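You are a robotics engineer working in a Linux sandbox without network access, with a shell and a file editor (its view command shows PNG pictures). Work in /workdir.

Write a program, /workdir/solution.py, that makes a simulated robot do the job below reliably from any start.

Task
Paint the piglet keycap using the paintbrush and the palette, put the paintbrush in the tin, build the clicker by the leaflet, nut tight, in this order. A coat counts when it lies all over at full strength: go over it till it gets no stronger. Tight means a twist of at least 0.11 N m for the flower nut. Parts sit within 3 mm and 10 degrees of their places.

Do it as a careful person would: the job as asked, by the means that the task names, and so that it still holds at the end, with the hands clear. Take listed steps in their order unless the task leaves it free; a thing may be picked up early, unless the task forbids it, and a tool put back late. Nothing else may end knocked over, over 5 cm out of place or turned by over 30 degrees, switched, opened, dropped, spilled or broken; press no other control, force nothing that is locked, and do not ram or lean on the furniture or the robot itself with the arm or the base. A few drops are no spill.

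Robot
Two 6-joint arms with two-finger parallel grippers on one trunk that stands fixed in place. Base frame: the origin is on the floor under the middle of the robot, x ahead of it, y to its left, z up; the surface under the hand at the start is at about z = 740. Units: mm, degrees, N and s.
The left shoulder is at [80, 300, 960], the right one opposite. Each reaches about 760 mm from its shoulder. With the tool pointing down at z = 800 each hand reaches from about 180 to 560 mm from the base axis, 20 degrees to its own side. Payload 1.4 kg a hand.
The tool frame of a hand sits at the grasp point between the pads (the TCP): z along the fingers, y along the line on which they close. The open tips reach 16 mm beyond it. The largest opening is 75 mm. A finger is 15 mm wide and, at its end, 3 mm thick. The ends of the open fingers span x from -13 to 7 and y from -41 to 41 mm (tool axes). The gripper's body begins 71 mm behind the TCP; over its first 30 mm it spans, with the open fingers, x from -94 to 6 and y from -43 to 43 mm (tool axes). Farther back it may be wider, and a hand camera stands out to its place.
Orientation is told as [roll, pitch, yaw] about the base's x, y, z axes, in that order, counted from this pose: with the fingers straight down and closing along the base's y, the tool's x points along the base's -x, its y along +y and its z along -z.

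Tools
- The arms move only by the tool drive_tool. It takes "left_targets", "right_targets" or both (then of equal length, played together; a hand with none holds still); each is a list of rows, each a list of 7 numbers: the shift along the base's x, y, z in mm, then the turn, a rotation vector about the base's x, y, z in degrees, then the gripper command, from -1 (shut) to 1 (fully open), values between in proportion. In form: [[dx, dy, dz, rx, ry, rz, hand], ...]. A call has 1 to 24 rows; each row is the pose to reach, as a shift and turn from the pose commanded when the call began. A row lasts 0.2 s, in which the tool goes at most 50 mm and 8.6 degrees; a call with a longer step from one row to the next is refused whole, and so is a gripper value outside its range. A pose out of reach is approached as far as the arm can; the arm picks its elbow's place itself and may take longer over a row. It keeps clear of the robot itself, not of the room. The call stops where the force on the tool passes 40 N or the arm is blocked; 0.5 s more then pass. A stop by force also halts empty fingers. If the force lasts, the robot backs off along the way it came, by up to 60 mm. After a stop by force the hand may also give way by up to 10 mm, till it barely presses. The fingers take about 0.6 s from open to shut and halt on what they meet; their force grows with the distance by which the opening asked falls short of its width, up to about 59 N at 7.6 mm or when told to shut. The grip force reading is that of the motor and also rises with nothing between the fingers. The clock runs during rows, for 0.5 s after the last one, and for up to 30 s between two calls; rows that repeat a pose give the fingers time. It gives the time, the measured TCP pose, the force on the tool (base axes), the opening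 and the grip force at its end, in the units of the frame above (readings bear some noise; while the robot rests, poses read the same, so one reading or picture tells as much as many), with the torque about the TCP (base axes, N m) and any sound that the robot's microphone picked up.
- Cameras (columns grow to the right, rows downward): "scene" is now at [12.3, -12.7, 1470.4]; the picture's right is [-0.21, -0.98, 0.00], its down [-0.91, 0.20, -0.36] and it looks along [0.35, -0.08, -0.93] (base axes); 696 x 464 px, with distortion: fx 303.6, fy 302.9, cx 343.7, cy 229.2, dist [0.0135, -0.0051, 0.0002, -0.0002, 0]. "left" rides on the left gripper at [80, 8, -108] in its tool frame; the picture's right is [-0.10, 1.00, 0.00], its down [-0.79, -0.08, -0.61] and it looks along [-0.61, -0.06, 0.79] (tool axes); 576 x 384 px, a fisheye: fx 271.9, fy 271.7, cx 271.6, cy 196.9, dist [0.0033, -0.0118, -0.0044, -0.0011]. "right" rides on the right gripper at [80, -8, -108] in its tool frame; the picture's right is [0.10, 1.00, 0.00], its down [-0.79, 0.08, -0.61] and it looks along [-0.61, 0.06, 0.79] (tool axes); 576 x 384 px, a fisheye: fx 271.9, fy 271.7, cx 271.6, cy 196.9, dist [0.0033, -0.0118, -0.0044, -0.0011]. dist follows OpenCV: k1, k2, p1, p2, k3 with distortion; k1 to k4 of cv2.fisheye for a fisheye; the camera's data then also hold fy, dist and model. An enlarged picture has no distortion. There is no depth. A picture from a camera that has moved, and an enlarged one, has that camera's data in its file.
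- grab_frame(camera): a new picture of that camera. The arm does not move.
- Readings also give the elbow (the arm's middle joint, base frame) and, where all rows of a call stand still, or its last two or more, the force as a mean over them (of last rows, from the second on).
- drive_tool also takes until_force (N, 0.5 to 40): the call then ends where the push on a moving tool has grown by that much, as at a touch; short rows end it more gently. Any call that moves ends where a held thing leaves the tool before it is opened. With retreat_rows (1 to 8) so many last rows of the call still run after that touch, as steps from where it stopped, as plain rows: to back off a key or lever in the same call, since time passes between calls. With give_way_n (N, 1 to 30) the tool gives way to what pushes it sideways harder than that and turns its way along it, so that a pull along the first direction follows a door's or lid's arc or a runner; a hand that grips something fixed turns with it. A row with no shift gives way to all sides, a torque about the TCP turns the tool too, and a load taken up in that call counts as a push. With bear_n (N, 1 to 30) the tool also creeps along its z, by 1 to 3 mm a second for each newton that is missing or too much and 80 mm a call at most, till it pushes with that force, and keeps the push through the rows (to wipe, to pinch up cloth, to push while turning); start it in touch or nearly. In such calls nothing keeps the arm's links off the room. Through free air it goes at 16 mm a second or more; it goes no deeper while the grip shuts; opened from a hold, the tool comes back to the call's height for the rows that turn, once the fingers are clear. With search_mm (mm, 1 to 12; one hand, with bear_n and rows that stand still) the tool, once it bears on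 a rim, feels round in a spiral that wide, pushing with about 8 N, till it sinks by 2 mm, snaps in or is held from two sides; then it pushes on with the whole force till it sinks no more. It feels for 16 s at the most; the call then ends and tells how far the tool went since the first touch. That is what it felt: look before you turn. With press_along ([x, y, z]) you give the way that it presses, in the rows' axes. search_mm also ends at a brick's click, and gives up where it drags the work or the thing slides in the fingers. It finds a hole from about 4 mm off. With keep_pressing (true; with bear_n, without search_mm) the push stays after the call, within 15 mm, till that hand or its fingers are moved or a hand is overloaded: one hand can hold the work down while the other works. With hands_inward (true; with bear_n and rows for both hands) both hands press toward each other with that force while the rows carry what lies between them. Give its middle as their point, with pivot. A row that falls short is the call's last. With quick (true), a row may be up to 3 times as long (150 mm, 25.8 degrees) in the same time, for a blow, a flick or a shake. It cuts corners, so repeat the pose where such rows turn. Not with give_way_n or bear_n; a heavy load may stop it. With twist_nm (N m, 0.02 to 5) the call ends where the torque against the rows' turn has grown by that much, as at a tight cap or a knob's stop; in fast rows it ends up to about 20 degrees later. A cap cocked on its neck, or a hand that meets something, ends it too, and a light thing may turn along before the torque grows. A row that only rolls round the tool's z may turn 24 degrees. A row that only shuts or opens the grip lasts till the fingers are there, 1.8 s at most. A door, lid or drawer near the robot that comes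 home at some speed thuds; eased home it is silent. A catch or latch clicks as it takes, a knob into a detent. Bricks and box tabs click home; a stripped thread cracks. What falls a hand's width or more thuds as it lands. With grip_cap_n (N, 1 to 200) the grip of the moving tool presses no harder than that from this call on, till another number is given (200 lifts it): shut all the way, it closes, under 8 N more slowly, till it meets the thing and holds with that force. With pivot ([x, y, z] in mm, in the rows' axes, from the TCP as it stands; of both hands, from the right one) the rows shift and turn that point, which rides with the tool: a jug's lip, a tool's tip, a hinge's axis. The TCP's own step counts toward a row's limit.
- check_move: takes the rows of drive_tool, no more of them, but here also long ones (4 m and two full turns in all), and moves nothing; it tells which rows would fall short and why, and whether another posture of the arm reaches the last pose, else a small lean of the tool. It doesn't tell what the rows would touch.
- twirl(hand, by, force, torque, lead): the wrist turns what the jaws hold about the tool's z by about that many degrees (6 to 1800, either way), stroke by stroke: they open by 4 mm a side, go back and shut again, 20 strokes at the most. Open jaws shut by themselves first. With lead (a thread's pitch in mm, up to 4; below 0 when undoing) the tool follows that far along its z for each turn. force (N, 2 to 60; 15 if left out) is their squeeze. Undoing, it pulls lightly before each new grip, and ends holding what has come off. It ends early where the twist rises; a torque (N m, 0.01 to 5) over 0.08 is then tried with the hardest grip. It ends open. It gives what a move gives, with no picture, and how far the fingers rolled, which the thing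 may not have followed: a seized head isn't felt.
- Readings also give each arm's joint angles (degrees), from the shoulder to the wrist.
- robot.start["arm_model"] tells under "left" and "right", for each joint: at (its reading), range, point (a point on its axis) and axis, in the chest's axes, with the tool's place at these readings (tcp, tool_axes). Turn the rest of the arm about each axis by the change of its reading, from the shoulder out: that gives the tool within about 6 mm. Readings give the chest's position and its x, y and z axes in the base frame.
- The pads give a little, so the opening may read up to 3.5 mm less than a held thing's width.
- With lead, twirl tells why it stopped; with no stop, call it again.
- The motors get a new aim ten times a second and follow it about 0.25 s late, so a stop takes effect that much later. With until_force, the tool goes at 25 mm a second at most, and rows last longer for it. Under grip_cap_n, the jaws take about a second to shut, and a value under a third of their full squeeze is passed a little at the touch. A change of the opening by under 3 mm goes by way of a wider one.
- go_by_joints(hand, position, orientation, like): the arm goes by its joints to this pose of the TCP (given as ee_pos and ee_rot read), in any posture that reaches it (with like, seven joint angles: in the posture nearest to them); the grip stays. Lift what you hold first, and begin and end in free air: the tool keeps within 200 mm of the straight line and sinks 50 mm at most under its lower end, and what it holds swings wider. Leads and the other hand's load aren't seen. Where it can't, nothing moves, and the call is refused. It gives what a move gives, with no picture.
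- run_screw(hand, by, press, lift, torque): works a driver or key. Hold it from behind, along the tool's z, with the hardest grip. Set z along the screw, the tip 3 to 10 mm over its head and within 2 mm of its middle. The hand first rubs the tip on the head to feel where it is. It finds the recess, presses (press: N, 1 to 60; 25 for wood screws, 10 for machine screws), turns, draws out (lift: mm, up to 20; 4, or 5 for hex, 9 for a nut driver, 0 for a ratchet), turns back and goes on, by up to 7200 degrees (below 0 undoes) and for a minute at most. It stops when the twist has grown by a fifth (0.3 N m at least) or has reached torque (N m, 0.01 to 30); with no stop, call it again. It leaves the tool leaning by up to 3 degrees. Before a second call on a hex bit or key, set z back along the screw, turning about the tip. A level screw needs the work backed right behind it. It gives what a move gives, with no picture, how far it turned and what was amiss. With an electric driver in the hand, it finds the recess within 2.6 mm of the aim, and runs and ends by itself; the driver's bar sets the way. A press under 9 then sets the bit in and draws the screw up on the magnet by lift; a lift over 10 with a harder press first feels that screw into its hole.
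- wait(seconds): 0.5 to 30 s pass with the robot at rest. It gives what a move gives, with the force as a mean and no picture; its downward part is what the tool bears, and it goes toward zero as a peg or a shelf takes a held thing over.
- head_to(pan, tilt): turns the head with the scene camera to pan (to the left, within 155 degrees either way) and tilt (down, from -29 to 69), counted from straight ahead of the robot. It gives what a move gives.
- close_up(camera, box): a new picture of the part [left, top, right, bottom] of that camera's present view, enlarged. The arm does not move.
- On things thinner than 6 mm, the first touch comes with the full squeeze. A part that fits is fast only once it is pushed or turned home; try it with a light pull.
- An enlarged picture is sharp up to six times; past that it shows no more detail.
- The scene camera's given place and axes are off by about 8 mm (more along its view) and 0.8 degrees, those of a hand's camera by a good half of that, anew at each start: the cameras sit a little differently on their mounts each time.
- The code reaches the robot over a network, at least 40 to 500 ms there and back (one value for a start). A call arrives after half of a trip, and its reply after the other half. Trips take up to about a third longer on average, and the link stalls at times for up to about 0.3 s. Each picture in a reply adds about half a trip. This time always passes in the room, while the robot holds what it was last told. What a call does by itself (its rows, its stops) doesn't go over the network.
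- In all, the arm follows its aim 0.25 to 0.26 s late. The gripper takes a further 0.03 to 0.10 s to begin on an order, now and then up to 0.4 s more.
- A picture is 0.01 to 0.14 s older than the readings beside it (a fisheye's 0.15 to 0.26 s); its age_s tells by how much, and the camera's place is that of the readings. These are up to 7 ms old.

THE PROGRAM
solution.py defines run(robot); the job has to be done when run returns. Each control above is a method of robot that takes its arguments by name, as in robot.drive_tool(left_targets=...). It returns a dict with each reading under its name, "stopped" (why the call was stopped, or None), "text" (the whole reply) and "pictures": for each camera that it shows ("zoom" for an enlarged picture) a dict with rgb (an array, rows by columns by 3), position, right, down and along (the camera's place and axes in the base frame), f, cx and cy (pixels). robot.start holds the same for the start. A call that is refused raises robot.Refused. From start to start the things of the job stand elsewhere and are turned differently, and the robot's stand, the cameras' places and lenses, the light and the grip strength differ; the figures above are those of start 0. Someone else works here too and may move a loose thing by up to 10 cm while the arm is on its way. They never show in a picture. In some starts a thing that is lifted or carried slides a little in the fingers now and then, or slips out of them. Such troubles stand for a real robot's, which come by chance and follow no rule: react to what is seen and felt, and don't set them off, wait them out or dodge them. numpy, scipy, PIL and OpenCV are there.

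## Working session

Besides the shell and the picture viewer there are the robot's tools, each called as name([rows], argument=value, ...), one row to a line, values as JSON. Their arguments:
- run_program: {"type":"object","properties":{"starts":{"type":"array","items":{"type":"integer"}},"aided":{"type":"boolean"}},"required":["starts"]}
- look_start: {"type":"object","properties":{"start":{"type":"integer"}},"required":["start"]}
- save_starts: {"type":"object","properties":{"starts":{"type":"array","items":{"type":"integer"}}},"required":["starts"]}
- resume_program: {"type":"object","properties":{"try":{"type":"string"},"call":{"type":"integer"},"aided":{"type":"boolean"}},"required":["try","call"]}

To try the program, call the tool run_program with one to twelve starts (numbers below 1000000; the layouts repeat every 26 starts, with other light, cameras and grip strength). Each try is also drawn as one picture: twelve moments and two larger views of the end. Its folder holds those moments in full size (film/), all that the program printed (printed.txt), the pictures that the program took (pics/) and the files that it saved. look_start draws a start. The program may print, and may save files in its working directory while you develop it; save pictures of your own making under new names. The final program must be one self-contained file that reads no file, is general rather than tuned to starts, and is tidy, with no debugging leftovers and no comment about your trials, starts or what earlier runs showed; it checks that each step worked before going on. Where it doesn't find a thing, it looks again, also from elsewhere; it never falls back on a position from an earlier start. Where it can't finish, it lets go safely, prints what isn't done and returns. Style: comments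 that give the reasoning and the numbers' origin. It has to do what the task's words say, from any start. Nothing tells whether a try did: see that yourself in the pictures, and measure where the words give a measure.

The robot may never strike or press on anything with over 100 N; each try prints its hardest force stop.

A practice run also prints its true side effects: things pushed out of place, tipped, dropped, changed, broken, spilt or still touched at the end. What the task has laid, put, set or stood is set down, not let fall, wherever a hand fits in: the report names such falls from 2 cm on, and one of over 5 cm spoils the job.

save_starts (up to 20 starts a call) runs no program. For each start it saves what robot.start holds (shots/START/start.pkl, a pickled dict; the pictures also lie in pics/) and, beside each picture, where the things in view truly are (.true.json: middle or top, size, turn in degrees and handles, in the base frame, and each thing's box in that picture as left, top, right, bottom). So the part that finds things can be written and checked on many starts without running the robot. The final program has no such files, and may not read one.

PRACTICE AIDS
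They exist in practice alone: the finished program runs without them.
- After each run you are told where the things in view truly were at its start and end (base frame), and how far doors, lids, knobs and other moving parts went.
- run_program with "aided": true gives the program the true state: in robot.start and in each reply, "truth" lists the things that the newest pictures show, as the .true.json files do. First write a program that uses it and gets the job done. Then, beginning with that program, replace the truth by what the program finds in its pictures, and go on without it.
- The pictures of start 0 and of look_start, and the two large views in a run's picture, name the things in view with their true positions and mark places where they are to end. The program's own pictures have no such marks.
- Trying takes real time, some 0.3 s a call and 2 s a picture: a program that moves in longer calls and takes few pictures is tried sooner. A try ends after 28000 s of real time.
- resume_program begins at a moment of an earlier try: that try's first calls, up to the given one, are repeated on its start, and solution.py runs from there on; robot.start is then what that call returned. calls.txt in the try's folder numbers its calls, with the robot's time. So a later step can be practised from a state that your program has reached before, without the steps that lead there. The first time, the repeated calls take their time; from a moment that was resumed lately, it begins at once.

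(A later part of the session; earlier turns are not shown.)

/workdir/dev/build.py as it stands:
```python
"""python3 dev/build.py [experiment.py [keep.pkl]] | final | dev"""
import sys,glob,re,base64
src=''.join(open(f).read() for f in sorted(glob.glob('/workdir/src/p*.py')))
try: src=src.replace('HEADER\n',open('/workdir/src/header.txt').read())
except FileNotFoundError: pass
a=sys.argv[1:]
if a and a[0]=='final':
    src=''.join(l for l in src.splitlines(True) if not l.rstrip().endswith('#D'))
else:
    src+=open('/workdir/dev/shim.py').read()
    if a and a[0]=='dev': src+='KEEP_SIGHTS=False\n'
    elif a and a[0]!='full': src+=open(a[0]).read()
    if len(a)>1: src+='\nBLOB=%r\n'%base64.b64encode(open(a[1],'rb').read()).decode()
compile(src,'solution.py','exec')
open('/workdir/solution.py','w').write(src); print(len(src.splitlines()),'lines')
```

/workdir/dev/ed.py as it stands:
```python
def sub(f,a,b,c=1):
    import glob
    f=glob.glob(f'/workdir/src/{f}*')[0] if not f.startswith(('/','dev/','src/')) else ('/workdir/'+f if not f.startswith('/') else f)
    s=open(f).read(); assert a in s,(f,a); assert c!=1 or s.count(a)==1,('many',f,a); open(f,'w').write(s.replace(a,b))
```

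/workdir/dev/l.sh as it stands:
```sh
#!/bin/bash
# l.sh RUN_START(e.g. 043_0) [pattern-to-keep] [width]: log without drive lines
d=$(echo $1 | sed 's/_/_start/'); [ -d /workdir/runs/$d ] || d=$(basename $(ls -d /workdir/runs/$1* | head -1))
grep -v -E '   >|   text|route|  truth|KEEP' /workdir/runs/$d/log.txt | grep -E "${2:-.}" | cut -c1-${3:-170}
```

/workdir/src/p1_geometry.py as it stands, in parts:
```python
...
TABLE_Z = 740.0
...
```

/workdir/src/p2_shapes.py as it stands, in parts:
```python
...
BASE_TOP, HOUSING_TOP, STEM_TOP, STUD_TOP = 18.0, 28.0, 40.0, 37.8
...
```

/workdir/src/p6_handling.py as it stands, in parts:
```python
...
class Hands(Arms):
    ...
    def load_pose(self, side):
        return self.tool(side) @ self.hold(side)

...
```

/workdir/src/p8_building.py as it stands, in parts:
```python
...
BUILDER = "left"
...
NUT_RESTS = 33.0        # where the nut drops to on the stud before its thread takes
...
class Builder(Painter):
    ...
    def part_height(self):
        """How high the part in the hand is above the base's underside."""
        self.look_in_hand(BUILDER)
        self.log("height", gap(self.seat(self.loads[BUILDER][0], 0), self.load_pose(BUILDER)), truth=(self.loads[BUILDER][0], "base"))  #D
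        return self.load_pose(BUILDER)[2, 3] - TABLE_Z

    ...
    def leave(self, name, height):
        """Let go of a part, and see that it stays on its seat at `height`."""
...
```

```bash
cd /workdir; python3 dev/build.py full; cat dev/u40.py; cat dev/walls.py; python3 dev/walls.py 071
```

```text
2482 lines
import re,glob,sys
for f in sorted(sum((glob.glob(f'/workdir/runs/{p}/log.txt') for p in sys.argv[1:]),[])):
    on=False; lean=None; stud=[]; pk=[]; hs=[]
    for l in open(f):
        if 'STEP' in l: on='put the nut on' in l
        if not on: continue
        num=lambda s:[float(x) for x in re.findall(r'-?\d+\.?\d*',s)]
        if 'at grasp left nut' in l: lean=num(l.split('nut')[1])[3:6]
        if '] stud' in l: stud.append(' '.join(l.split()[3:5]))
        if '] peck' in l: pk.append(num(l.split('peck')[1])[4])
        if '] height' in l: hs.append(num(l.split('height')[1])[2])
    if pk: print(f.split('/')[-2],lean,stud,pk,hs)
"""python3 dev/walls.py 066 : last close-up of each wall at the easel, for every try of a run"""
import sys,glob,json,numpy as np,cv2
rows=[]
for d in sorted(glob.glob(f'/workdir/runs/{sys.argv[1]}_start*')):
    items=[]
    for f in sorted(glob.glob(d+'/pics/*_zoom.json'),key=lambda f:int(f.split('/')[-1].split('_')[0])):
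        j=json.load(open(f)); j=j.get('camera',j) if isinstance(j.get('camera'),dict) else j
        items.append((int(f.split('/')[-1].split('_')[0]),np.array(j['position']),f[:-4]+'png'))
    # the easel: where the holding hand's camera stands for most pictures
    P=np.array([p for _,p,_ in items]); cnt=(np.linalg.norm(P[:,None]-P[None],axis=-1)<15).sum(1)
    cnt[P[:,2]>1300]=0
    c=P[cnt.argmax()]; e=[(n,f) for n,p,f in items if np.linalg.norm(p-c)<20]
    groups=[[e[0]]]
    for a in e[1:]:
        (groups[-1].append(a) if a[0]-groups[-1][-1][0]<12 else groups.append([a]))
    groups=[g for g in groups if len(g)>5]
    print(d[14:],[(g[-1][0],len(g)) for g in groups])
    ims=[cv2.imread(g[-1][1]) for g in groups][-4:]
    def crop(im):
        h,w=im.shape[:2]; im=im[int(.18*h):int(.85*h),int(.2*w):int(.8*w)]
        return cv2.resize(im,(165,180),interpolation=cv2.INTER_AREA)
    row=np.hstack([crop(i) for i in ims]+[np.zeros((180,165,3),np.uint8)]*(4-len(ims)))
    cv2.putText(row,d.split('start')[1],(3,16),0,.55,(0,255,255),2); rows.append(row)
if len(rows)%2: rows.append(0*rows[0])
cv2.imwrite('/workdir/view/a.png',np.vstack([np.hstack([rows[i],np.zeros((180,12,3),np.uint8),rows[i+1]]) for i in range(0,len(rows),2)]))
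071_start222 [(163, 24), (259, 25), (348, 25), (431, 20)]
071_start223 [(174, 26), (296, 37), (374, 18), (451, 19)]
071_start224 [(176, 30), (323, 51), (418, 27), (505, 25)]
071_start225 [(158, 22), (256, 25), (342, 21), (427, 23)]
071_start226 [(185, 22), (288, 30), (386, 29), (469, 23)]
071_start227 [(165, 23), (245, 19), (323, 19), (408, 23)]
071_start228 [(157, 24), (240, 21), (338, 27), (425, 24)]
071_start229 [(165, 25), (252, 23), (364, 34), (458, 28)]
071_start230 [(157, 24), (242, 21), (331, 25), (408, 19)]
071_start231 [(158, 20), (250, 23), (329, 19), (420, 25)]
071_start232 [(162, 22), (247, 21), (324, 19), (395, 17)]
071_start233 [(179, 22), (262, 19), (336, 17), (417, 20)]
```

run_program(starts=[222,234,237,240,241,243,257,251], aided=true)

```text
start 222: the program ran to its end; ended at 1547 s after 760 calls; force stops 0; side effects: none; picture: runs/073_start222/film.png
truly, at the start (base frame, mm): paintbrush middle [369.0, -217.0, 762.0], turned -3.0 degrees; piglet keycap middle [279.0, 148.0, 747.0], turned -94.0 degrees; palette middle [522.0, -306.0, 745.0], turned 14.0 degrees; tin top [282.0, -212.0, 744.0], turned -91.0 degrees; clicker base middle [313.0, 25.0, 759.0], turned 25.0 degrees; clicker cover middle [426.0, 330.0, 744.0], turned -93.0 degrees; hen keycap middle [356.0, 392.0, 747.0], turned 101.0 degrees; cow keycap middle [376.0, 180.0, 747.0], turned 98.0 degrees; panda keycap middle [436.0, 174.0, 747.0], turned -98.0 degrees; brush rest middle [369.0, -222.0, 752.0], turned -93.0 degrees; tin middle [282.0, -212.0, 749.0], turned -91.0 degrees; leaflet middle [609.0, 136.0, 873.0], turned -93.0 degrees; fourth switch stem middle [346.0, 40.0, 774.0], slid to -0.0 (shut 0.0, open 3.0); third switch stem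 middle [311.0, 24.0, 774.0], slid to -0.0 (shut 0.0, open 3.0); second switch stem middle [277.0, 8.0, 774.0], slid to -0.0 (shut 0.0, open 3.0); first switch stem middle [242.0, -8.0, 774.0], slid to -0.0 (shut 0.0, open 3.0)
truly, at the end (base frame, mm): paintbrush middle [284.0, -213.0, 749.0], turned -2.0 degrees; piglet keycap middle [401.0, 33.0, 781.0], turned -46.0 degrees; palette middle [522.0, -306.0, 745.0], turned 14.0 degrees; tin top [280.0, -212.0, 744.0], turned -91.0 degrees; clicker base middle [376.0, 59.0, 759.0], turned -45.0 degrees; clicker cover middle [375.0, 59.0, 762.0], turned -45.0 degrees; flower nut middle [436.0, -2.0, 774.0], turned 121.0 degrees; hen keycap middle [321.0, 114.0, 781.0], turned -45.0 degrees; cow keycap middle [348.0, 87.0, 781.0], turned -46.0 degrees; panda keycap middle [374.0, 60.0, 781.0], turned -45.0 degrees; brush rest middle [369.0, -222.0, 752.0], turned -93.0 degrees; tin middle [280.0, -212.0, 749.0], turned -91.0 degrees
truly, parts that move: fourth switch stem slides from 0 (shut) to 3 (open) mm: -0 at the start, -0 to 3 on the way, -0 at the end; third switch stem slides from 0 (shut) to 3 (open) mm: -0 at the start, -0 to 3 on the way, -0 at the end; second switch stem slides from 0 (shut) to 3 (open) mm: -0 at the start, -0 to 3 on the way, -0 at the end; first switch stem slides from 0 (shut) to 3 (open) mm: -0 at the start, -0 to 3 on the way, -0 at the end
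Done.

start 234: the program ran to its end; ended at 1341 s after 742 calls; force stops 0; side effects: none; picture: runs/073_start234/film.png
truly, at the start (base frame, mm): paintbrush middle [310.0, -308.0, 762.0], turned 2.0 degrees; piglet keycap middle [246.0, 120.0, 747.0], turned -40.0 degrees; palette middle [400.0, -224.0, 745.0], turned -104.0 degrees; tin top [229.0, -242.0, 744.0], turned -94.0 degrees; clicker base middle [275.0, -48.0, 759.0], turned -4.0 degrees; clicker cover middle [512.0, 285.0, 744.0], turned 163.0 degrees; flower nut middle [244.0, 279.0, 747.0], turned 67.0 degrees; hen keycap middle [354.0, 281.0, 747.0], turned 106.0 degrees; cow keycap middle [388.0, 50.0, 747.0], turned -85.0 degrees; panda keycap middle [209.0, 194.0, 747.0], turned -91.0 degrees; brush rest middle [311.0, -313.0, 752.0], turned -88.0 degrees; tin middle [229.0, -242.0, 749.0], turned -94.0 degrees; fourth switch stem middle [311.0, -50.0, 774.0], slid to -0.0 (shut 0.0, open 3.0); third switch stem middle [273.0, -48.0, 774.0], slid to -0.0 (shut 0.0, open 3.0); leaflet middle [582.0, -49.0, 873.0], turned -90.0 degrees
truly, at the end (base frame, mm): paintbrush middle [229.0, -227.0, 749.0], turned 176.0 degrees; piglet keycap middle [345.0, 136.0, 781.0], turned 59.0 degrees; palette middle [400.0, -223.0, 745.0], turned -104.0 degrees; tin top [230.0, -242.0, 744.0], turned -94.0 degrees; clicker base middle [327.0, 104.0, 759.0], turned 60.0 degrees; clicker cover middle [327.0, 105.0, 762.0], turned 59.0 degrees; flower nut middle [370.0, 178.0, 774.0], turned 86.0 degrees; hen keycap middle [287.0, 37.0, 781.0], turned 59.0 degrees; cow keycap middle [307.0, 70.0, 781.0], turned 59.0 degrees; panda keycap middle [326.0, 103.0, 781.0], turned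 60.0 degrees; brush rest middle [310.0, -313.0, 752.0], turned -88.0 degrees; tin middle [230.0, -242.0, 749.0], turned -94.0 degrees; fourth switch stem middle [345.0, 136.0, 774.0], slid to -0.0 (shut 0.0, open 3.0)
truly, parts that move: fourth switch stem slides from 0 (shut) to 3 (open) mm: -0 at the start, -0 to 3 on the way, -0 at the end; third switch stem slides from 0 (shut) to 3 (open) mm: -0 at the start, -0 to 3 on the way, -0 at the end; second switch stem slides from 0 (shut) to 3 (open) mm: -0 at the start, -0 to 3 on the way, -0 at the end; first switch stem slides from 0 (shut) to 3 (open) mm: -0 at the start, -0 to 3 on the way, -0 at the end
put the cover on: the cover slipped out of the left hand
put the nut on: the nut has missed the stud
Done.

start 237: the program ran to its end; ended at 1875 s after 892 calls; force stops 0; side effects: none; picture: runs/073_start237/film.png
truly, at the start (base frame, mm): paintbrush middle [467.0, -361.0, 762.0], turned 2.0 degrees; piglet keycap middle [428.0, -91.0, 747.0], turned -21.0 degrees; palette middle [560.0, -393.0, 745.0], turned -75.0 degrees; tin top [363.0, -374.0, 744.0], turned -96.0 degrees; clicker base middle [518.0, -135.0, 759.0], turned -90.0 degrees; clicker cover middle [351.0, 198.0, 744.0], turned -86.0 degrees; flower nut middle [577.0, 255.0, 747.0], turned 70.0 degrees; hen keycap middle [478.0, 66.0, 747.0], turned 9.0 degrees; cow keycap middle [514.0, 130.0, 747.0], turned 158.0 degrees; panda keycap middle [423.0, 174.0, 747.0], turned -71.0 degrees; tin middle [363.0, -374.0, 749.0], turned -96.0 degrees; brush rest middle [468.0, -366.0, 752.0], turned -88.0 degrees; fourth switch stem middle [518.0, -171.0, 774.0], slid to -0.0 (shut 0.0, open 3.0); third switch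 stem middle [518.0, -133.0, 774.0], slid to -0.0 (shut 0.0, open 3.0); second switch stem middle [518.0, -95.0, 774.0], slid to -0.0 (shut 0.0, open 3.0); first switch stem middle [518.0, -57.0, 774.0], slid to -0.0 (shut 0.0, open 3.0)
truly, at the end (base frame, mm): paintbrush middle [358.0, -372.0, 748.0], turned -5.0 degrees; piglet keycap middle [382.0, -103.0, 781.0], turned -119.0 degrees; palette middle [561.0, -394.0, 745.0], turned -75.0 degrees; tin top [359.0, -373.0, 744.0], turned -95.0 degrees; clicker base middle [400.0, -71.0, 759.0], turned -119.0 degrees; clicker cover middle [400.0, -72.0, 762.0], turned -119.0 degrees; flower nut middle [359.0, -146.0, 774.0], turned -15.0 degrees; hen keycap middle [437.0, -3.0, 781.0], turned -119.0 degrees; cow keycap middle [419.0, -36.0, 781.0], turned -119.0 degrees; panda keycap middle [401.0, -69.0, 781.0], turned -119.0 degrees; tin middle [359.0, -373.0, 749.0], turned -95.0 degrees; brush rest middle [468.0, -366.0, 752.0], turned -89.0 degrees
truly, parts that move: fourth switch stem slides from 0 (shut) to 3 (open) mm: -0 at the start, -0 to 3 on the way, -0 at the end; third switch stem slides from 0 (shut) to 3 (open) mm: -0 at the start, -0 to 3 on the way, -0 at the end; second switch stem slides from 0 (shut) to 3 (open) mm: -0 at the start, -0 to 3 on the way, -0 at the end; first switch stem slides from 0 (shut) to 3 (open) mm: -0 at the start, -0 to 3 on the way, -0 at the end
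put the nut on: the nut has missed the stud
Done.

start 240: the program ran to its end; ended at 1812 s after 841 calls; force stops 0; side effects: none; picture: runs/073_start240/film.png
truly, at the start (base frame, mm): paintbrush middle [463.0, -365.0, 762.0], turned 21.0 degrees; piglet keycap middle [418.0, -96.0, 747.0], turned -7.0 degrees; palette middle [586.0, -434.0, 745.0], turned -78.0 degrees; tin top [345.0, -375.0, 744.0], turned -89.0 degrees; clicker base middle [491.0, -196.0, 759.0], turned -1.0 degrees; clicker cover middle [677.0, 180.0, 744.0], turned 159.0 degrees; flower nut middle [394.0, 106.0, 747.0], turned 21.0 degrees; hen keycap middle [539.0, 77.0, 747.0], turned 46.0 degrees; cow keycap middle [488.0, -74.0, 747.0], turned 18.0 degrees; panda keycap middle [455.0, 95.0, 747.0], turned -42.0 degrees; first switch stem middle [413.0, -195.0, 774.0], slid to -0.0 (shut 0.0, open 3.0); second switch stem middle [451.0, -196.0, 774.0], slid to -0.0 (shut 0.0, open 3.0); tin middle [345.0, -375.0, 749.0], turned -89.0 degrees; brush rest middle [466.0, -370.0, 752.0], turned -69.0 degrees; third switch stem middle [489.0, -196.0, 774.0], slid to -0.0 (shut 0.0, open 3.0); fourth switch stem middle [527.0, -196.0, 774.0], slid to -0.0 (shut 0.0, open 3.0)
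truly, at the end (base frame, mm): paintbrush middle [343.0, -378.0, 749.0], turned 1.0 degrees; piglet keycap middle [449.0, 258.0, 781.0], turned 47.0 degrees; palette middle [586.0, -434.0, 745.0], turned -79.0 degrees; tin top [341.0, -374.0, 744.0], turned -89.0 degrees; clicker base middle [425.0, 232.0, 759.0], turned 47.0 degrees; clicker cover middle [424.0, 231.0, 762.0], turned 47.0 degrees; flower nut middle [483.0, 294.0, 774.0], turned 73.0 degrees; hen keycap middle [371.0, 175.0, 781.0], turned 47.0 degrees; cow keycap middle [397.0, 202.0, 781.0], turned 47.0 degrees; panda keycap middle [423.0, 230.0, 781.0], turned 47.0 degrees; tin middle [341.0, -374.0, 749.0], turned -89.0 degrees; brush rest middle [465.0, -370.0, 752.0], turned -69.0 degrees; fourth switch stem middle [449.0, 258.0, 774.0], slid to -0.0 (shut 0.0, open 3.0)
truly, parts that move: first switch stem slides from 0 (shut) to 3 (open) mm: -0 at the start, -0 to 3 on the way, -0 at the end; second switch stem slides from 0 (shut) to 3 (open) mm: -0 at the start, -0 to 3 on the way, -0 at the end; third switch stem slides from 0 (shut) to 3 (open) mm: -0 at the start, -0 to 3 on the way, -0 at the end; fourth switch stem slides from 0 (shut) to 3 (open) mm: -0 at the start, -0 to 3 on the way, -0 at the end
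paint the piglet's third wall: the coat has stopped short of full strength
Done.

start 241: the program ran to its end; ended at 1361 s after 731 calls; force stops 0; side effects: none; picture: runs/073_start241/film.png
truly, at the start (base frame, mm): paintbrush middle [364.0, -377.0, 762.0], turned 14.0 degrees; piglet keycap middle [310.0, -27.0, 747.0], turned -87.0 degrees; palette middle [464.0, -335.0, 745.0], turned 92.0 degrees; tin top [264.0, -359.0, 744.0], turned -98.0 degrees; clicker base middle [400.0, -63.0, 759.0], turned 75.0 degrees; clicker cover middle [581.0, 197.0, 744.0], turned -26.0 degrees; flower nut middle [331.0, 243.0, 747.0], turned 142.0 degrees; hen keycap middle [423.0, 163.0, 747.0], turned -48.0 degrees; cow keycap middle [320.0, 104.0, 747.0], turned 125.0 degrees; panda keycap middle [315.0, 22.0, 747.0], turned 4.0 degrees; brush rest middle [365.0, -382.0, 752.0], turned -76.0 degrees; first switch stem middle [380.0, -139.0, 774.0], slid to -0.0 (shut 0.0, open 3.0); tin middle [264.0, -359.0, 749.0], turned -98.0 degrees; second switch stem middle [390.0, -102.0, 774.0], slid to -0.0 (shut 0.0, open 3.0); third switch stem middle [399.0, -65.0, 774.0], slid to -0.0 (shut 0.0, open 3.0); leaflet middle [623.0, -138.0, 873.0], turned -91.0 degrees
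truly, at the end (base frame, mm): paintbrush middle [262.0, -359.0, 749.0], turned -8.0 degrees; piglet keycap middle [416.0, 53.0, 781.0], turned 61.0 degrees; palette middle [464.0, -336.0, 745.0], turned 92.0 degrees; tin top [263.0, -359.0, 744.0], turned -98.0 degrees; clicker base middle [398.0, 22.0, 759.0], turned 61.0 degrees; clicker cover middle [398.0, 22.0, 762.0], turned 61.0 degrees; flower nut middle [440.0, 96.0, 774.0], turned 143.0 degrees; hen keycap middle [360.0, -46.0, 781.0], turned 61.0 degrees; cow keycap middle [379.0, -13.0, 781.0], turned 61.0 degrees; panda keycap middle [397.0, 20.0, 781.0], turned 61.0 degrees; brush rest middle [366.0, -382.0, 752.0], turned -76.0 degrees; tin middle [263.0, -359.0, 749.0], turned -98.0 degrees
truly, parts that move: first switch stem slides from 0 (shut) to 3 (open) mm: -0 at the start, -0 to 3 on the way, -0 at the end; second switch stem slides from 0 (shut) to 3 (open) mm: -0 at the start, -0 to 3 on the way, -0 at the end; third switch stem slides from 0 (shut) to 3 (open) mm: -0 at the start, -0 to 3 on the way, -0 at the end; fourth switch stem slides from 0 (shut) to 3 (open) mm: -0 at the start, -0 to 3 on the way, -0 at the end
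click the hen on: the hen is not where it was
Done.

start 243: the program ran to its end; ended at 1425 s after 739 calls; force stops 0; side effects: none; picture: runs/073_start243/film.png
truly, at the start (base frame, mm): paintbrush middle [446.0, -242.0, 762.0], turned 19.0 degrees; piglet keycap middle [337.0, 102.0, 747.0], turned 24.0 degrees; palette middle [584.0, -275.0, 745.0], turned -11.0 degrees; tin top [309.0, -283.0, 744.0], turned -94.0 degrees; clicker base middle [468.0, 15.0, 759.0], turned -90.0 degrees; clicker cover middle [539.0, 100.0, 744.0], turned -95.0 degrees; flower nut middle [522.0, 363.0, 747.0], turned -7.0 degrees; hen keycap middle [372.0, 206.0, 747.0], turned -176.0 degrees; cow keycap middle [460.0, 159.0, 747.0], turned -10.0 degrees; panda keycap middle [323.0, 276.0, 747.0], turned -152.0 degrees; brush rest middle [448.0, -247.0, 752.0], turned -71.0 degrees; tin middle [309.0, -283.0, 749.0], turned -94.0 degrees; first switch stem middle [468.0, 93.0, 774.0], slid to -0.0 (shut 0.0, open 3.0); second switch stem middle [468.0, 55.0, 774.0], slid to -0.0 (shut 0.0, open 3.0); fourth switch stem middle [468.0, -21.0, 774.0], slid to -0.0 (shut 0.0, open 3.0); third switch stem middle [468.0, 17.0, 774.0], slid to -0.0 (shut 0.0, open 3.0)
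truly, at the end (base frame, mm): paintbrush middle [305.0, -284.0, 749.0], turned -4.0 degrees; piglet keycap middle [378.0, 56.0, 781.0], turned -59.0 degrees; palette middle [585.0, -275.0, 745.0], turned -11.0 degrees; tin top [309.0, -283.0, 744.0], turned -94.0 degrees; clicker base middle [359.0, 86.0, 759.0], turned -58.0 degrees; clicker cover middle [359.0, 86.0, 762.0], turned -59.0 degrees; flower nut middle [404.0, 14.0, 774.0], turned 77.0 degrees; hen keycap middle [318.0, 153.0, 781.0], turned -59.0 degrees; cow keycap middle [338.0, 120.0, 781.0], turned -59.0 degrees; panda keycap middle [358.0, 88.0, 781.0], turned -59.0 degrees; tin middle [309.0, -283.0, 749.0], turned -94.0 degrees; brush rest middle [448.0, -247.0, 752.0], turned -71.0 degrees
truly, parts that move: first switch stem slides from 0 (shut) to 3 (open) mm: -0 at the start, -0 to -0 on the way, -0 at the end; second switch stem slides from 0 (shut) to 3 (open) mm: -0 at the start, -0 to -0 on the way, -0 at the end; fourth switch stem slides from 0 (shut) to 3 (open) mm: -0 at the start, -0 to 3 on the way, -0 at the end; third switch stem slides from 0 (shut) to 3 (open) mm: -0 at the start, -0 to -0 on the way, -0 at the end
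Done.

start 257: the program ran to its end; ended at 1279 s after 720 calls; force stops 0; side effects: none; picture: runs/073_start257/film.png
truly, at the start (base frame, mm): paintbrush middle [412.0, -391.0, 762.0], turned -2.0 degrees; piglet keycap middle [360.0, -69.0, 747.0], turned -110.0 degrees; palette middle [501.0, -342.0, 745.0], turned -103.0 degrees; tin top [323.0, -372.0, 744.0], turned -81.0 degrees; clicker base middle [433.0, -163.0, 759.0], turned -161.0 degrees; clicker cover middle [516.0, 102.0, 744.0], turned -94.0 degrees; flower nut middle [371.0, 156.0, 747.0], turned 166.0 degrees; hen keycap middle [437.0, 39.0, 747.0], turned 116.0 degrees; cow keycap middle [453.0, -53.0, 747.0], turned -25.0 degrees; panda keycap middle [290.0, -63.0, 747.0], turned 159.0 degrees; fourth switch stem middle [399.0, -175.0, 774.0], slid to -0.0 (shut 0.0, open 3.0); brush rest middle [413.0, -396.0, 752.0], turned -92.0 degrees; tin middle [323.0, -372.0, 749.0], turned -81.0 degrees; third switch stem middle [435.0, -162.0, 774.0], slid to -0.0 (shut 0.0, open 3.0); second switch stem middle [471.0, -150.0, 774.0], slid to -0.0 (shut 0.0, open 3.0); first switch stem middle [507.0, -138.0, 774.0], slid to -0.0 (shut 0.0, open 3.0)
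truly, at the end (base frame, mm): paintbrush middle [315.0, -372.0, 749.0], turned 9.0 degrees; piglet keycap middle [311.0, 257.0, 781.0], turned 90.0 degrees; palette middle [502.0, -342.0, 745.0], turned -103.0 degrees; tin top [317.0, -372.0, 744.0], turned -81.0 degrees; clicker base middle [311.0, 221.0, 759.0], turned 90.0 degrees; clicker cover middle [311.0, 222.0, 762.0], turned 90.0 degrees; flower nut middle [311.0, 306.0, 774.0], turned 142.0 degrees; hen keycap middle [311.0, 143.0, 781.0], turned 90.0 degrees; cow keycap middle [311.0, 181.0, 781.0], turned 90.0 degrees; panda keycap middle [311.0, 219.0, 781.0], turned 90.0 degrees; tin middle [317.0, -372.0, 749.0], turned -81.0 degrees; brush rest middle [412.0, -394.0, 752.0], turned -92.0 degrees; fourth switch stem middle [311.0, 257.0, 774.0], slid to -0.0 (shut 0.0, open 3.0)
truly, parts that move: fourth switch stem slides from 0 (shut) to 3 (open) mm: -0 at the start, -0 to 3.1 on the way, -0 at the end; third switch stem slides from 0 (shut) to 3 (open) mm: -0 at the start, -0 to 3 on the way, -0 at the end; second switch stem slides from 0 (shut) to 3 (open) mm: -0 at the start, -0 to 3 on the way, -0 at the end; first switch stem slides from 0 (shut) to 3 (open) mm: -0 at the start, -0 to 3 on the way, -0 at the end
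Done.

start 251: the program ran to its end; ended at 1461 s after 816 calls; force stops 0; side effects: none; picture: runs/073_start251/film.png
truly, at the start (base frame, mm): paintbrush middle [427.0, -259.0, 762.0], turned -3.0 degrees; piglet keycap middle [306.0, 18.0, 747.0], turned -51.0 degrees; palette middle [580.0, -356.0, 745.0], turned -37.0 degrees; tin top [265.0, -238.0, 744.0], turned -97.0 degrees; clicker base middle [450.0, -11.0, 759.0], turned 108.0 degrees; clicker cover middle [576.0, 333.0, 744.0], turned -122.0 degrees; flower nut middle [388.0, 238.0, 747.0], turned -5.0 degrees; hen keycap middle [276.0, 233.0, 747.0], turned -64.0 degrees; cow keycap middle [483.0, 198.0, 747.0], turned 21.0 degrees; panda keycap middle [360.0, 124.0, 747.0], turned 13.0 degrees; brush rest middle [427.0, -264.0, 752.0], turned -93.0 degrees; tin middle [265.0, -238.0, 749.0], turned -97.0 degrees; first switch stem middle [474.0, -85.0, 774.0], slid to -0.0 (shut 0.0, open 3.0); second switch stem middle [462.0, -49.0, 774.0], slid to -0.0 (shut 0.0, open 3.0); fourth switch stem middle [439.0, 23.0, 774.0], slid to -0.0 (shut 0.0, open 3.0); third switch stem middle [451.0, -13.0, 774.0], slid to -0.0 (shut 0.0, open 3.0)
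truly, at the end (base frame, mm): paintbrush middle [265.0, -238.0, 749.0], turned 173.0 degrees; piglet keycap middle [406.0, 85.0, 781.0], turned 43.0 degrees; palette middle [580.0, -356.0, 745.0], turned -38.0 degrees; tin top [263.0, -238.0, 744.0], turned -97.0 degrees; clicker base middle [380.0, 60.0, 759.0], turned 44.0 degrees; clicker cover middle [379.0, 59.0, 762.0], turned 44.0 degrees; flower nut middle [441.0, 119.0, 774.0], turned -89.0 degrees; hen keycap middle [323.0, 6.0, 781.0], turned 44.0 degrees; cow keycap middle [351.0, 32.0, 781.0], turned 44.0 degrees; panda keycap middle [378.0, 59.0, 781.0], turned 44.0 degrees; tin middle [263.0, -238.0, 749.0], turned -97.0 degrees; brush rest middle [427.0, -264.0, 752.0], turned -93.0 degrees
truly, parts that move: first switch stem slides from 0 (shut) to 3 (open) mm: -0 at the start, -0 to 3 on the way, -0 at the end; second switch stem slides from 0 (shut) to 3 (open) mm: -0 at the start, -0 to 3 on the way, -0 at the end; fourth switch stem slides from 0 (shut) to 3 (open) mm: -0 at the start, -0 to 3 on the way, -0 at the end; third switch stem slides from 0 (shut) to 3 (open) mm: -0 at the start, -0 to 3 on the way, -0 at the end; light switch rocker turns from -7 (shut) to 7 (open) degrees: 7 at the start, 7 to 7 on the way, 7 at the end
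put the nut on: the nut has missed the stud
Done.
```

```bash
cd /workdir; python3 dev/u40.py '073*'; dev/l.sh 073_240 'TROUBLE|tint|wall' 200 | head -60
```

```text
073_start222 [0.0, 0.0, 36.0] ['0.96 25'] [37.65, 37.82, 37.91, 33.08] [33.23]
073_start234 [0.0, 0.0, -72.0] ['1.00 27', '0.93 25'] [33.22, 32.23, 36.77, 36.97, 36.88, 36.67, 36.87, 36.84, 36.76, 36.66, 36.76, 36.66, 36.76, 31.83] [31.98]
073_start237 [0.0, -30.0, 0.0] ['0.88 29', '0.70 23'] [37.07, 37.16, 37.11, 37.0, 37.13, 36.9, 36.86, 32.25, 32.61, 32.55, 34.29, 37.25, 37.17, 37.07, 37.26, 36.98, 36.05, 37.16, 32.35] [32.22]
073_start240 [0.0, 0.0, -108.0] ['1.00 27'] [37.14, 32.53] [32.56]
073_start241 [0.0, 0.0, -36.0] ['0.93 25'] [36.75, 36.86, 36.76, 36.56, 36.16, 32.37] [32.6]
073_start243 [0.0, 0.0, 36.0] ['1.00 26'] [36.63, 32.36] [32.57]
073_start251 [0.0, 0.0, -36.0] ['1.00 28', '0.96 27'] [35.22, 33.1, 37.78, 32.91, 33.01, 32.98, 37.18, 37.27, 37.15, 37.35, 37.37, 37.46, 37.45, 37.55, 37.24, 37.53, 37.27, 37.05, 37.33, 37.35, 37.44, 32.8] [32.94]
073_start257 [0.0, 0.0, -36.0] ['0.93 25'] [36.57, 32.49] [32.69]
[41 57] STEP paint the piglet's first wall 
[167 314] STEP paint the piglet's second wall 
[251 491] STEP paint the piglet's third wall 
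[335 669] TROUBLE paint the piglet's third wall the coat has stopped short of full strength 
[335 669] STEP paint the piglet's third wall 
[387 783] STEP paint the piglet's fourth wall 
```

View /workdir/view/a.png

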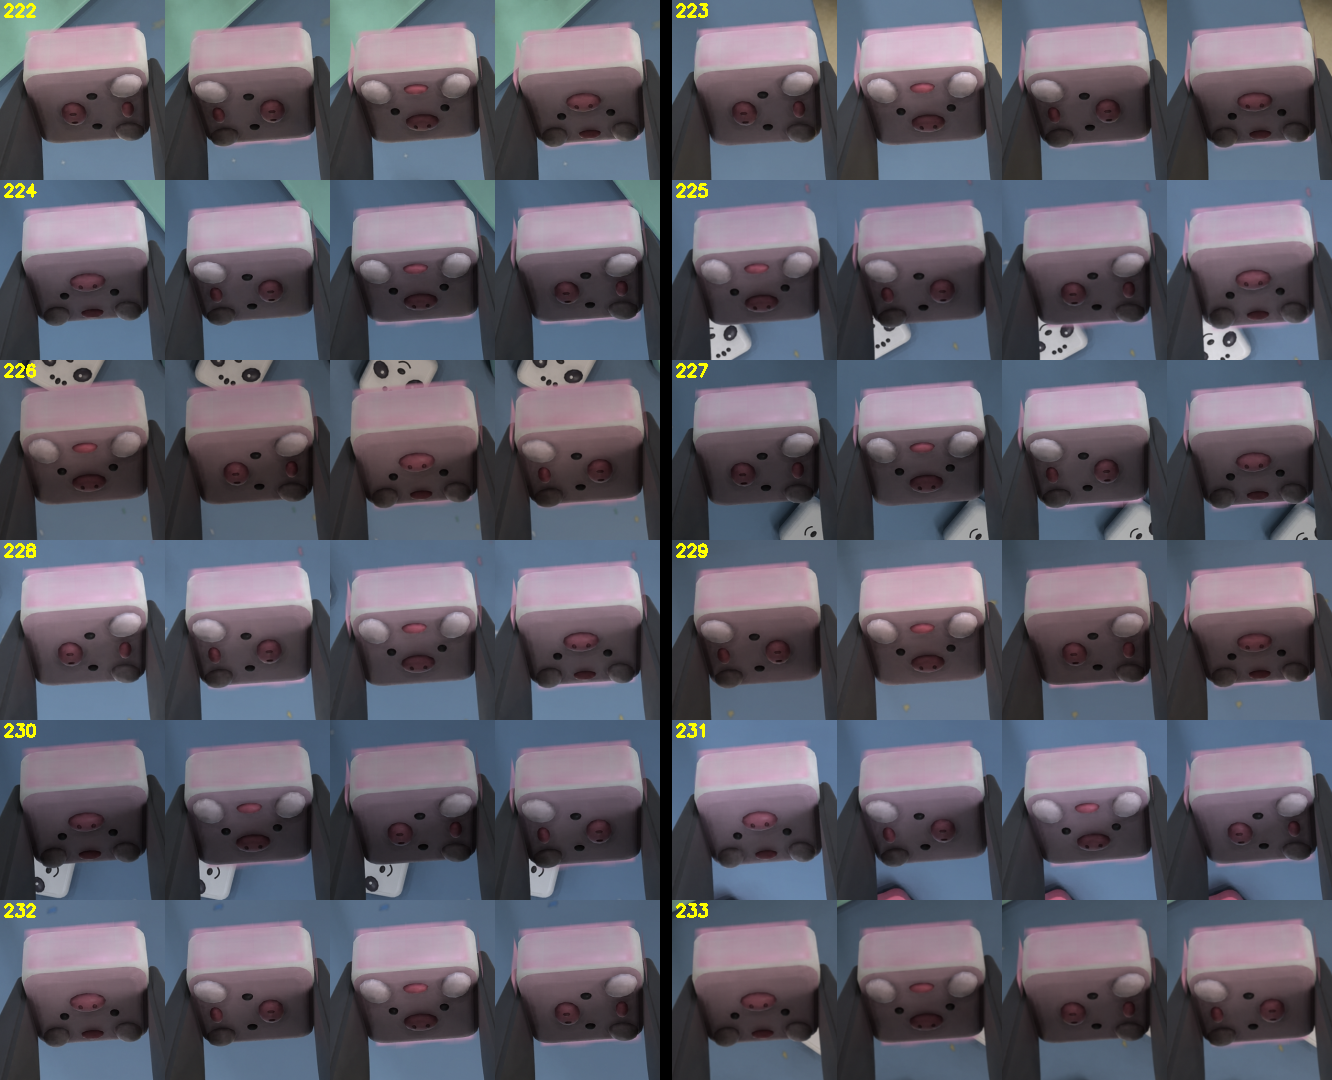

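```bash
cd /workdir; for s in 234 237 251 222; do echo == $s; awk '/STEP put the nut on/{on=1} /STEP tighten/{on=0} on' runs/073_start$s/log.txt | grep -E 'peck|stud|hover|TROUBLE|height' | cut -c1-210; done
```

```text
== 234
[471 788] stud 1.00 27 [-0.62  0.68] #208
[474 794] hover nut [ -0.29  -0.53  42.66  -0.08  -0.22 -15.24] 
[475 797] peck [3.5 0. ] [ 1.31  0.28 33.22] 
[477 802] peck [ 1.1  -0.14] [ 0.82 -0.36 32.23] 
[479 807] peck [1.79 0.04] [ 2.59  1.05 36.77] 
[481 811] peck [0.28 0.56] [ 0.36  1.75 36.97] 
[483 816] peck [-0.96 -0.19] [-0.29  1.12 36.88] 
[485 820] peck [-1.26 -1.72] [-0.56 -0.61 36.67] 
[487 825] peck [-0.19 -2.14] [ 0.24 -0.9  36.87] 
[488 826] TROUBLE put the nut on the nut has missed the stud 
[495 832] stud 0.93 25 [-0.49  0.99] #212
[498 838] hover nut [  0.5   -0.3   42.66  -0.06  -0.07 -15.08] 
[499 841] peck [3.5 0. ] [ 1.72  0.45 36.84] 
[501 845] peck [ 0.89 -0.23] [ 1.44 -0.32 36.76] 
[503 850] peck [ 1.27 -0.07] [ 1.65  0.11 36.66] 
[505 855] peck [0.24 0.92] [ 1.14  0.81 36.76] 
[507 859] peck [-1.39  0.64] [-1.29  0.37 36.66] 
[509 864] peck [-1.19 -0.51] [-0.34 -0.12 36.76] 
[511 869] peck [-0.24 -1.18] [-0.44 -1.06 31.83] 
[512 869] height [ -1.06  -0.    31.98   0.27  -0.49 -14.39] 
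== 237
[487 990] stud 0.88 29 [-1.17  0.3 ] #207
[492 1004] hover nut [ 0.47  0.66 43.27  0.05 -0.32 60.12] 
[493 1007] peck [3.5 0. ] [ 3.56 -3.34 37.07] 
[495 1012] peck [-0.03  1.67] [-0.02 -1.1  37.16] 
[497 1017] peck [1.08 2.22] [ 1.81 -2.03 37.11] 
[499 1022] peck [-0.03  4.28] [-0.26  0.37 37.  ] 
[501 1028] peck [-0.96  4.22] [-0.74  0.02 37.13] 
[503 1033] peck [-1.03  3.24] [-0.87  0.28 36.9 ] 
[505 1038] peck [0.19 2.37] [-0.92 -0.27 36.86] 
[506 1040] TROUBLE put the nut on the nut has missed the stud 
[513 1046] stud 0.70 23 [-0.79 -0.37] #211
[518 1059] hover nut [-0.41  0.41 41.81 -0.25  0.18 60.23] 
[519 1062] peck [3.5 0. ] [ 1.35  0.58 32.25] 
[521 1067] peck [ 1.07 -0.29] [-2.29  2.99 32.61] 
[523 1072] peck [ 3.32 -1.79] [-1.19  3.81 32.55] 
[525 1078] peck [ 3.7  -2.64] [ 4.35 -5.25 34.29] 
[527 1083] peck [0.47 0.1 ] [ 1.74 -3.58 37.25] 
[529 1088] peck [-0.85  0.92] [ 1.51 -1.48 37.17] 
[531 1093] peck [-0.82  0.94] [ 1.39 -2.28 37.07] 
[533 1099] peck [0.32 2.6 ] [ 1.85 -0.23 37.26] 
[535 1104] peck [0.01 3.89] [ 0.98  0.38 36.98] 
[537 1109] peck [-0.67  5.02] [-1.4   4.36 36.05] 
[539 1114] peck [-0.9   3.79] [-0.1  -0.21 37.16] 
[541 1119] peck [-2.16  4.12] [-2.66  3.51 32.35] 
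[542 1119] height [-1.48 -3.8  32.22 -0.01 -0.62 59.11] 
== 251
[480 798] stud 1.00 28 [0.53 0.16] #209
[483 804] hover nut [  0.44   0.2   40.75   0.22   0.06 -30.18] 
[484 807] peck [3.5 0. ] [ 0.99  0.39 35.22] 
[486 812] peck [ 1.25 -0.19] [ 0.85  0.61 33.1 ] 
[488 816] peck [ 1.93 -0.5 ] [ 2.46  1.2  37.78] 
[490 821] peck [ 0.49 -0.05] [ 0.72  1.87 32.91] 
[492 825] peck [-0.93 -0.86] [-0.04  1.39 33.01] 
[494 830] peck [-1.36 -2.53] [-2.26  2.09 32.98] 
[496 834] peck [ 0.56 -4.3 ] [ 2.67 -0.94 37.18] 
[497 836] TROUBLE put the nut on the nut has missed the stud 
[504 841] stud 0.96 27 [0.68 1.17] #213
[506 845] hover nut [  0.25  -0.07  40.65   0.11   0.28 -30.19] 
[507 848] peck [3.5 0. ] [ 3.86  0.26 37.27] 
[509 852] peck [-0.18 -0.13] [ 1.54  0.83 37.15] 
[511 857] peck [ 0.15 -0.55] [ 1.86  0.14 37.35] 
[513 861] peck [-0.99  0.43] [-0.67  1.12 37.37] 
[515 866] peck [-1.72 -0.01] [-0.42  0.62 37.46] 
[517 870] peck [-1.95 -1.29] [-0.08  0.03 37.45] 
[519 875] peck [-1.13 -2.03] [ 1.11 -1.15 37.55] 
[521 879] peck [ 0.15 -0.93] [ 1.53 -1.25 37.24] 
[523 884] peck [0.   0.87] [ 2.07  0.44 37.53] 
[525 888] peck [-1.22  1.97] [-0.08  1.82 37.27] 
[527 893] peck [-2.11  2.01] [-0.1   0.82 37.05] 
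[529 898] peck [-3.37  1.82] [-1.35  2.19 37.33] 
[531 902] peck [-3.89  0.14] [-1.97  1.6  37.35] 
[533 907] peck [-3.52 -1.83] [-1.19  0.41 37.44] 
[535 911] peck [-2.73 -3.35] [-0.24 -1.37 32.8 ] 
[536 911] height [ -1.12  -0.72  32.94   0.19  -0.21 -29.04] 
== 222
[484 931] relay nut -inf 14.04 [480. 420. 740.   0.   0.  60.] ('left', Grasp(width=25.5, height=9, tip=3, x=0, yaw=72, lean=30)) 
[518 992] stud 0.96 25 [ 0.27 -0.36] #231
[520 998] hover nut [ 0.1  -0.44 42.15  0.12 -0.13 59.88] 
[521 1001] peck [3.5 0. ] [ 2.78 -1.73 37.65] 
[523 1006] peck [0.36 0.87] [-1.27  0.17 37.82] 
[525 1010] peck [2.1  0.78] [ 1.45 -1.07 37.91] 
[527 1016] peck [1.17 2.36] [ 0.16  0.53 33.08] 
[528 1016] height [-0.29  0.39 33.23  0.35 -0.21 60.68] 
```

```bash
cd /workdir; python3 dev/u40.py '06*' '07*' > /tmp/pk.txt; python3 - <<'E'
import re,numpy as np
L=[]
for l in open('/tmp/pk.txt'):
    parts=re.findall(r'\[([^\]]*)\]',l)
    try: pk=[float(x) for x in parts[-2].split(',') if x.strip()]; hs=[float(x) for x in parts[-1].split(',') if x.strip()]
    except: continue
    L.append((l.split()[0],pk,hs))
allp=np.concatenate([p for _,p,_ in L]); print(len(L),len(allp))
h,e=np.histogram(allp,np.arange(30,40.1,.5)); print(list(zip(e,h)))
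for n,p,hs in L:
    if any(33.6<x<36.0 for x in p): print(n,p,hs)
E
```

```text
26 127
[(np.float64(30.0), np.int64(0)), (np.float64(30.5), np.int64(0)), (np.float64(31.0), np.int64(0)), (np.float64(31.5), np.int64(3)), (np.float64(32.0), np.int64(8)), (np.float64(32.5), np.int64(15)), (np.float64(33.0), np.int64(5)), (np.float64(33.5), np.int64(3)), (np.float64(34.0), np.int64(1)), (np.float64(34.5), np.int64(0)), (np.float64(35.0), np.int64(2)), (np.float64(35.5), np.int64(2)), (np.float64(36.0), np.int64(7)), (np.float64(36.5), np.int64(36)), (np.float64(37.0), np.int64(39)), (np.float64(37.5), np.int64(6)), (np.float64(38.0), np.int64(0)), (np.float64(38.5), np.int64(0)), (np.float64(39.0), np.int64(0)), (np.float64(39.5), np.int64(0))]
063_start102 [36.56, 36.44, 36.62, 35.8, 31.96] [32.1]
067_start213 [33.82] [33.76]
067_start219 [33.61] [33.78]
069_start213 [37.24, 33.92] [34.03]
072_start222 [35.55, 36.05, 35.31] [35.12]
073_start237 [37.07, 37.16, 37.11, 37.0, 37.13, 36.9, 36.86, 32.25, 32.61, 32.55, 34.29, 37.25, 37.17, 37.07, 37.26, 36.98, 36.05, 37.16, 32.35] [32.22]
073_start251 [35.22, 33.1, 37.78, 32.91, 33.01, 32.98, 37.18, 37.27, 37.15, 37.35, 37.37, 37.46, 37.45, 37.55, 37.24, 37.53, 37.27, 37.05, 37.33, 37.35, 37.44, 32.8] [32.94]
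```

```bash
cd /workdir/dev; cat > edit28.py <<'E'
from ed import sub
sub('p8','''# Before these comes a spot well aside, to feel how high the stud's top is.
''','')
sub('p8','((3.5, 1), (0, 1), (1.1, 5), (2.0, 10))','((0, 1), (1.1, 5), (2.0, 10))')
sub('p8','NUT_SPOTS[:7]','NUT_SPOTS[:6]')
sub('p8','''        tops = []               # the heights at which it has stood on the stud's top
''','''        # Let go of on the stud's top, the nut would topple, and heights may be 2 mm out. So it
        # must come down by three quarters of the way, from there as known or as felt.
        sunk = STUD_TOP - 0.75 * (STUD_TOP - NUT_RESTS)
''')
sub('p8','''            # Heights may be 2 mm out, but all alike. Let go of too soon, the nut would topple.
            sunk = np.median(tops or [-np.inf]) - (STUD_TOP - NUT_RESTS) / 2
            tops.append(self.load_pose(BUILDER)[2, 3] - TABLE_Z)
            if tops[-1] < sunk and self.part_height() < sunk:
                self.leave("nut", NUT_RESTS)
                return
''','''            height = self.load_pose(BUILDER)[2, 3] - TABLE_Z
            if height < sunk and self.part_height() < sunk:
                self.leave("nut", NUT_RESTS)
                return
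            sunk = max(sunk, height - 0.75 * (STUD_TOP - NUT_RESTS))
''')
E
PYTHONPATH=.:$PYTHONPATH python3 edit28.py; cd ..; grep -n 'STUD_TOP\b' src/p2_shapes.py | head -3; sed -n '/def start_nut/,/def tighten_nut/p' src/p8_building.py
```

```text
120:BASE_TOP, HOUSING_TOP, STEM_TOP, STUD_TOP = 18.0, 28.0, 40.0, 37.8
185:        shape.add_slab(rounded(6, 6, 3, 1.2, STUD_X), COVER_TOP + 0.5, STUD_TOP,
196:    shape = Shape().add_slab(rounded(6, 6, 3, 0.4, STUD_X), COVER_TOP, STUD_TOP, (0, -0.5, 0.5),
    def start_nut(self):
        """Set the nut down lightly on the stud, spot after spot, till it sinks."""
        tool = self.bring("nut", STUD_TOP + 4)
        sent, down = tool(STUD_TOP + 4), np.linspace(STUD_TOP + 4, NUT_RESTS - 3, 10)
        drift = np.zeros(3)     # how far the soft arm comes down beside its aim
        # Let go of on the stud's top, the nut would topple, and heights may be 2 mm out. So it
        # must come down by three quarters of the way, from there as known or as felt.
        sunk = STUD_TOP - 0.75 * (STUD_TOP - NUT_RESTS)
        for spot in NUT_SPOTS if self.nut_has_missed else NUT_SPOTS[:6]:    # first a fresh look
            high, aside = sent[2, 3] - tool(0)[2, 3], at(*(spot - drift))
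            tools = [aside @ tool(height) for height in np.r_[np.arange(high, down[0], -3), down,
                                                              down[-1]]]
            self.trace(BUILDER, [sent] + tools)
            self.log("peck", aside[:2, 3], self.load_pose(BUILDER)[:3, 3] - self.seat("nut", 0)[:3, 3])  #D
            height = self.load_pose(BUILDER)[2, 3] - TABLE_Z
            if height < sunk and self.part_height() < sunk:
                self.leave("nut", NUT_RESTS)
                return
            sunk = max(sunk, height - 0.75 * (STUD_TOP - NUT_RESTS))
            drift[:2] += 0.5 * (self.load_pose(BUILDER) - self.seat("nut", 0))[:2, 3] - spot[:2] / 2
            sent = aside @ tool(STUD_TOP + 14)
            self.trace(BUILDER, [tools[-1], aside @ tool(STUD_TOP + 5), sent])
        if self.nut_has_missed:
            self.doubt_base()
        self.nut_has_missed = True
        raise Trouble("the nut has missed the stud")

    def tighten_nut(self):
```

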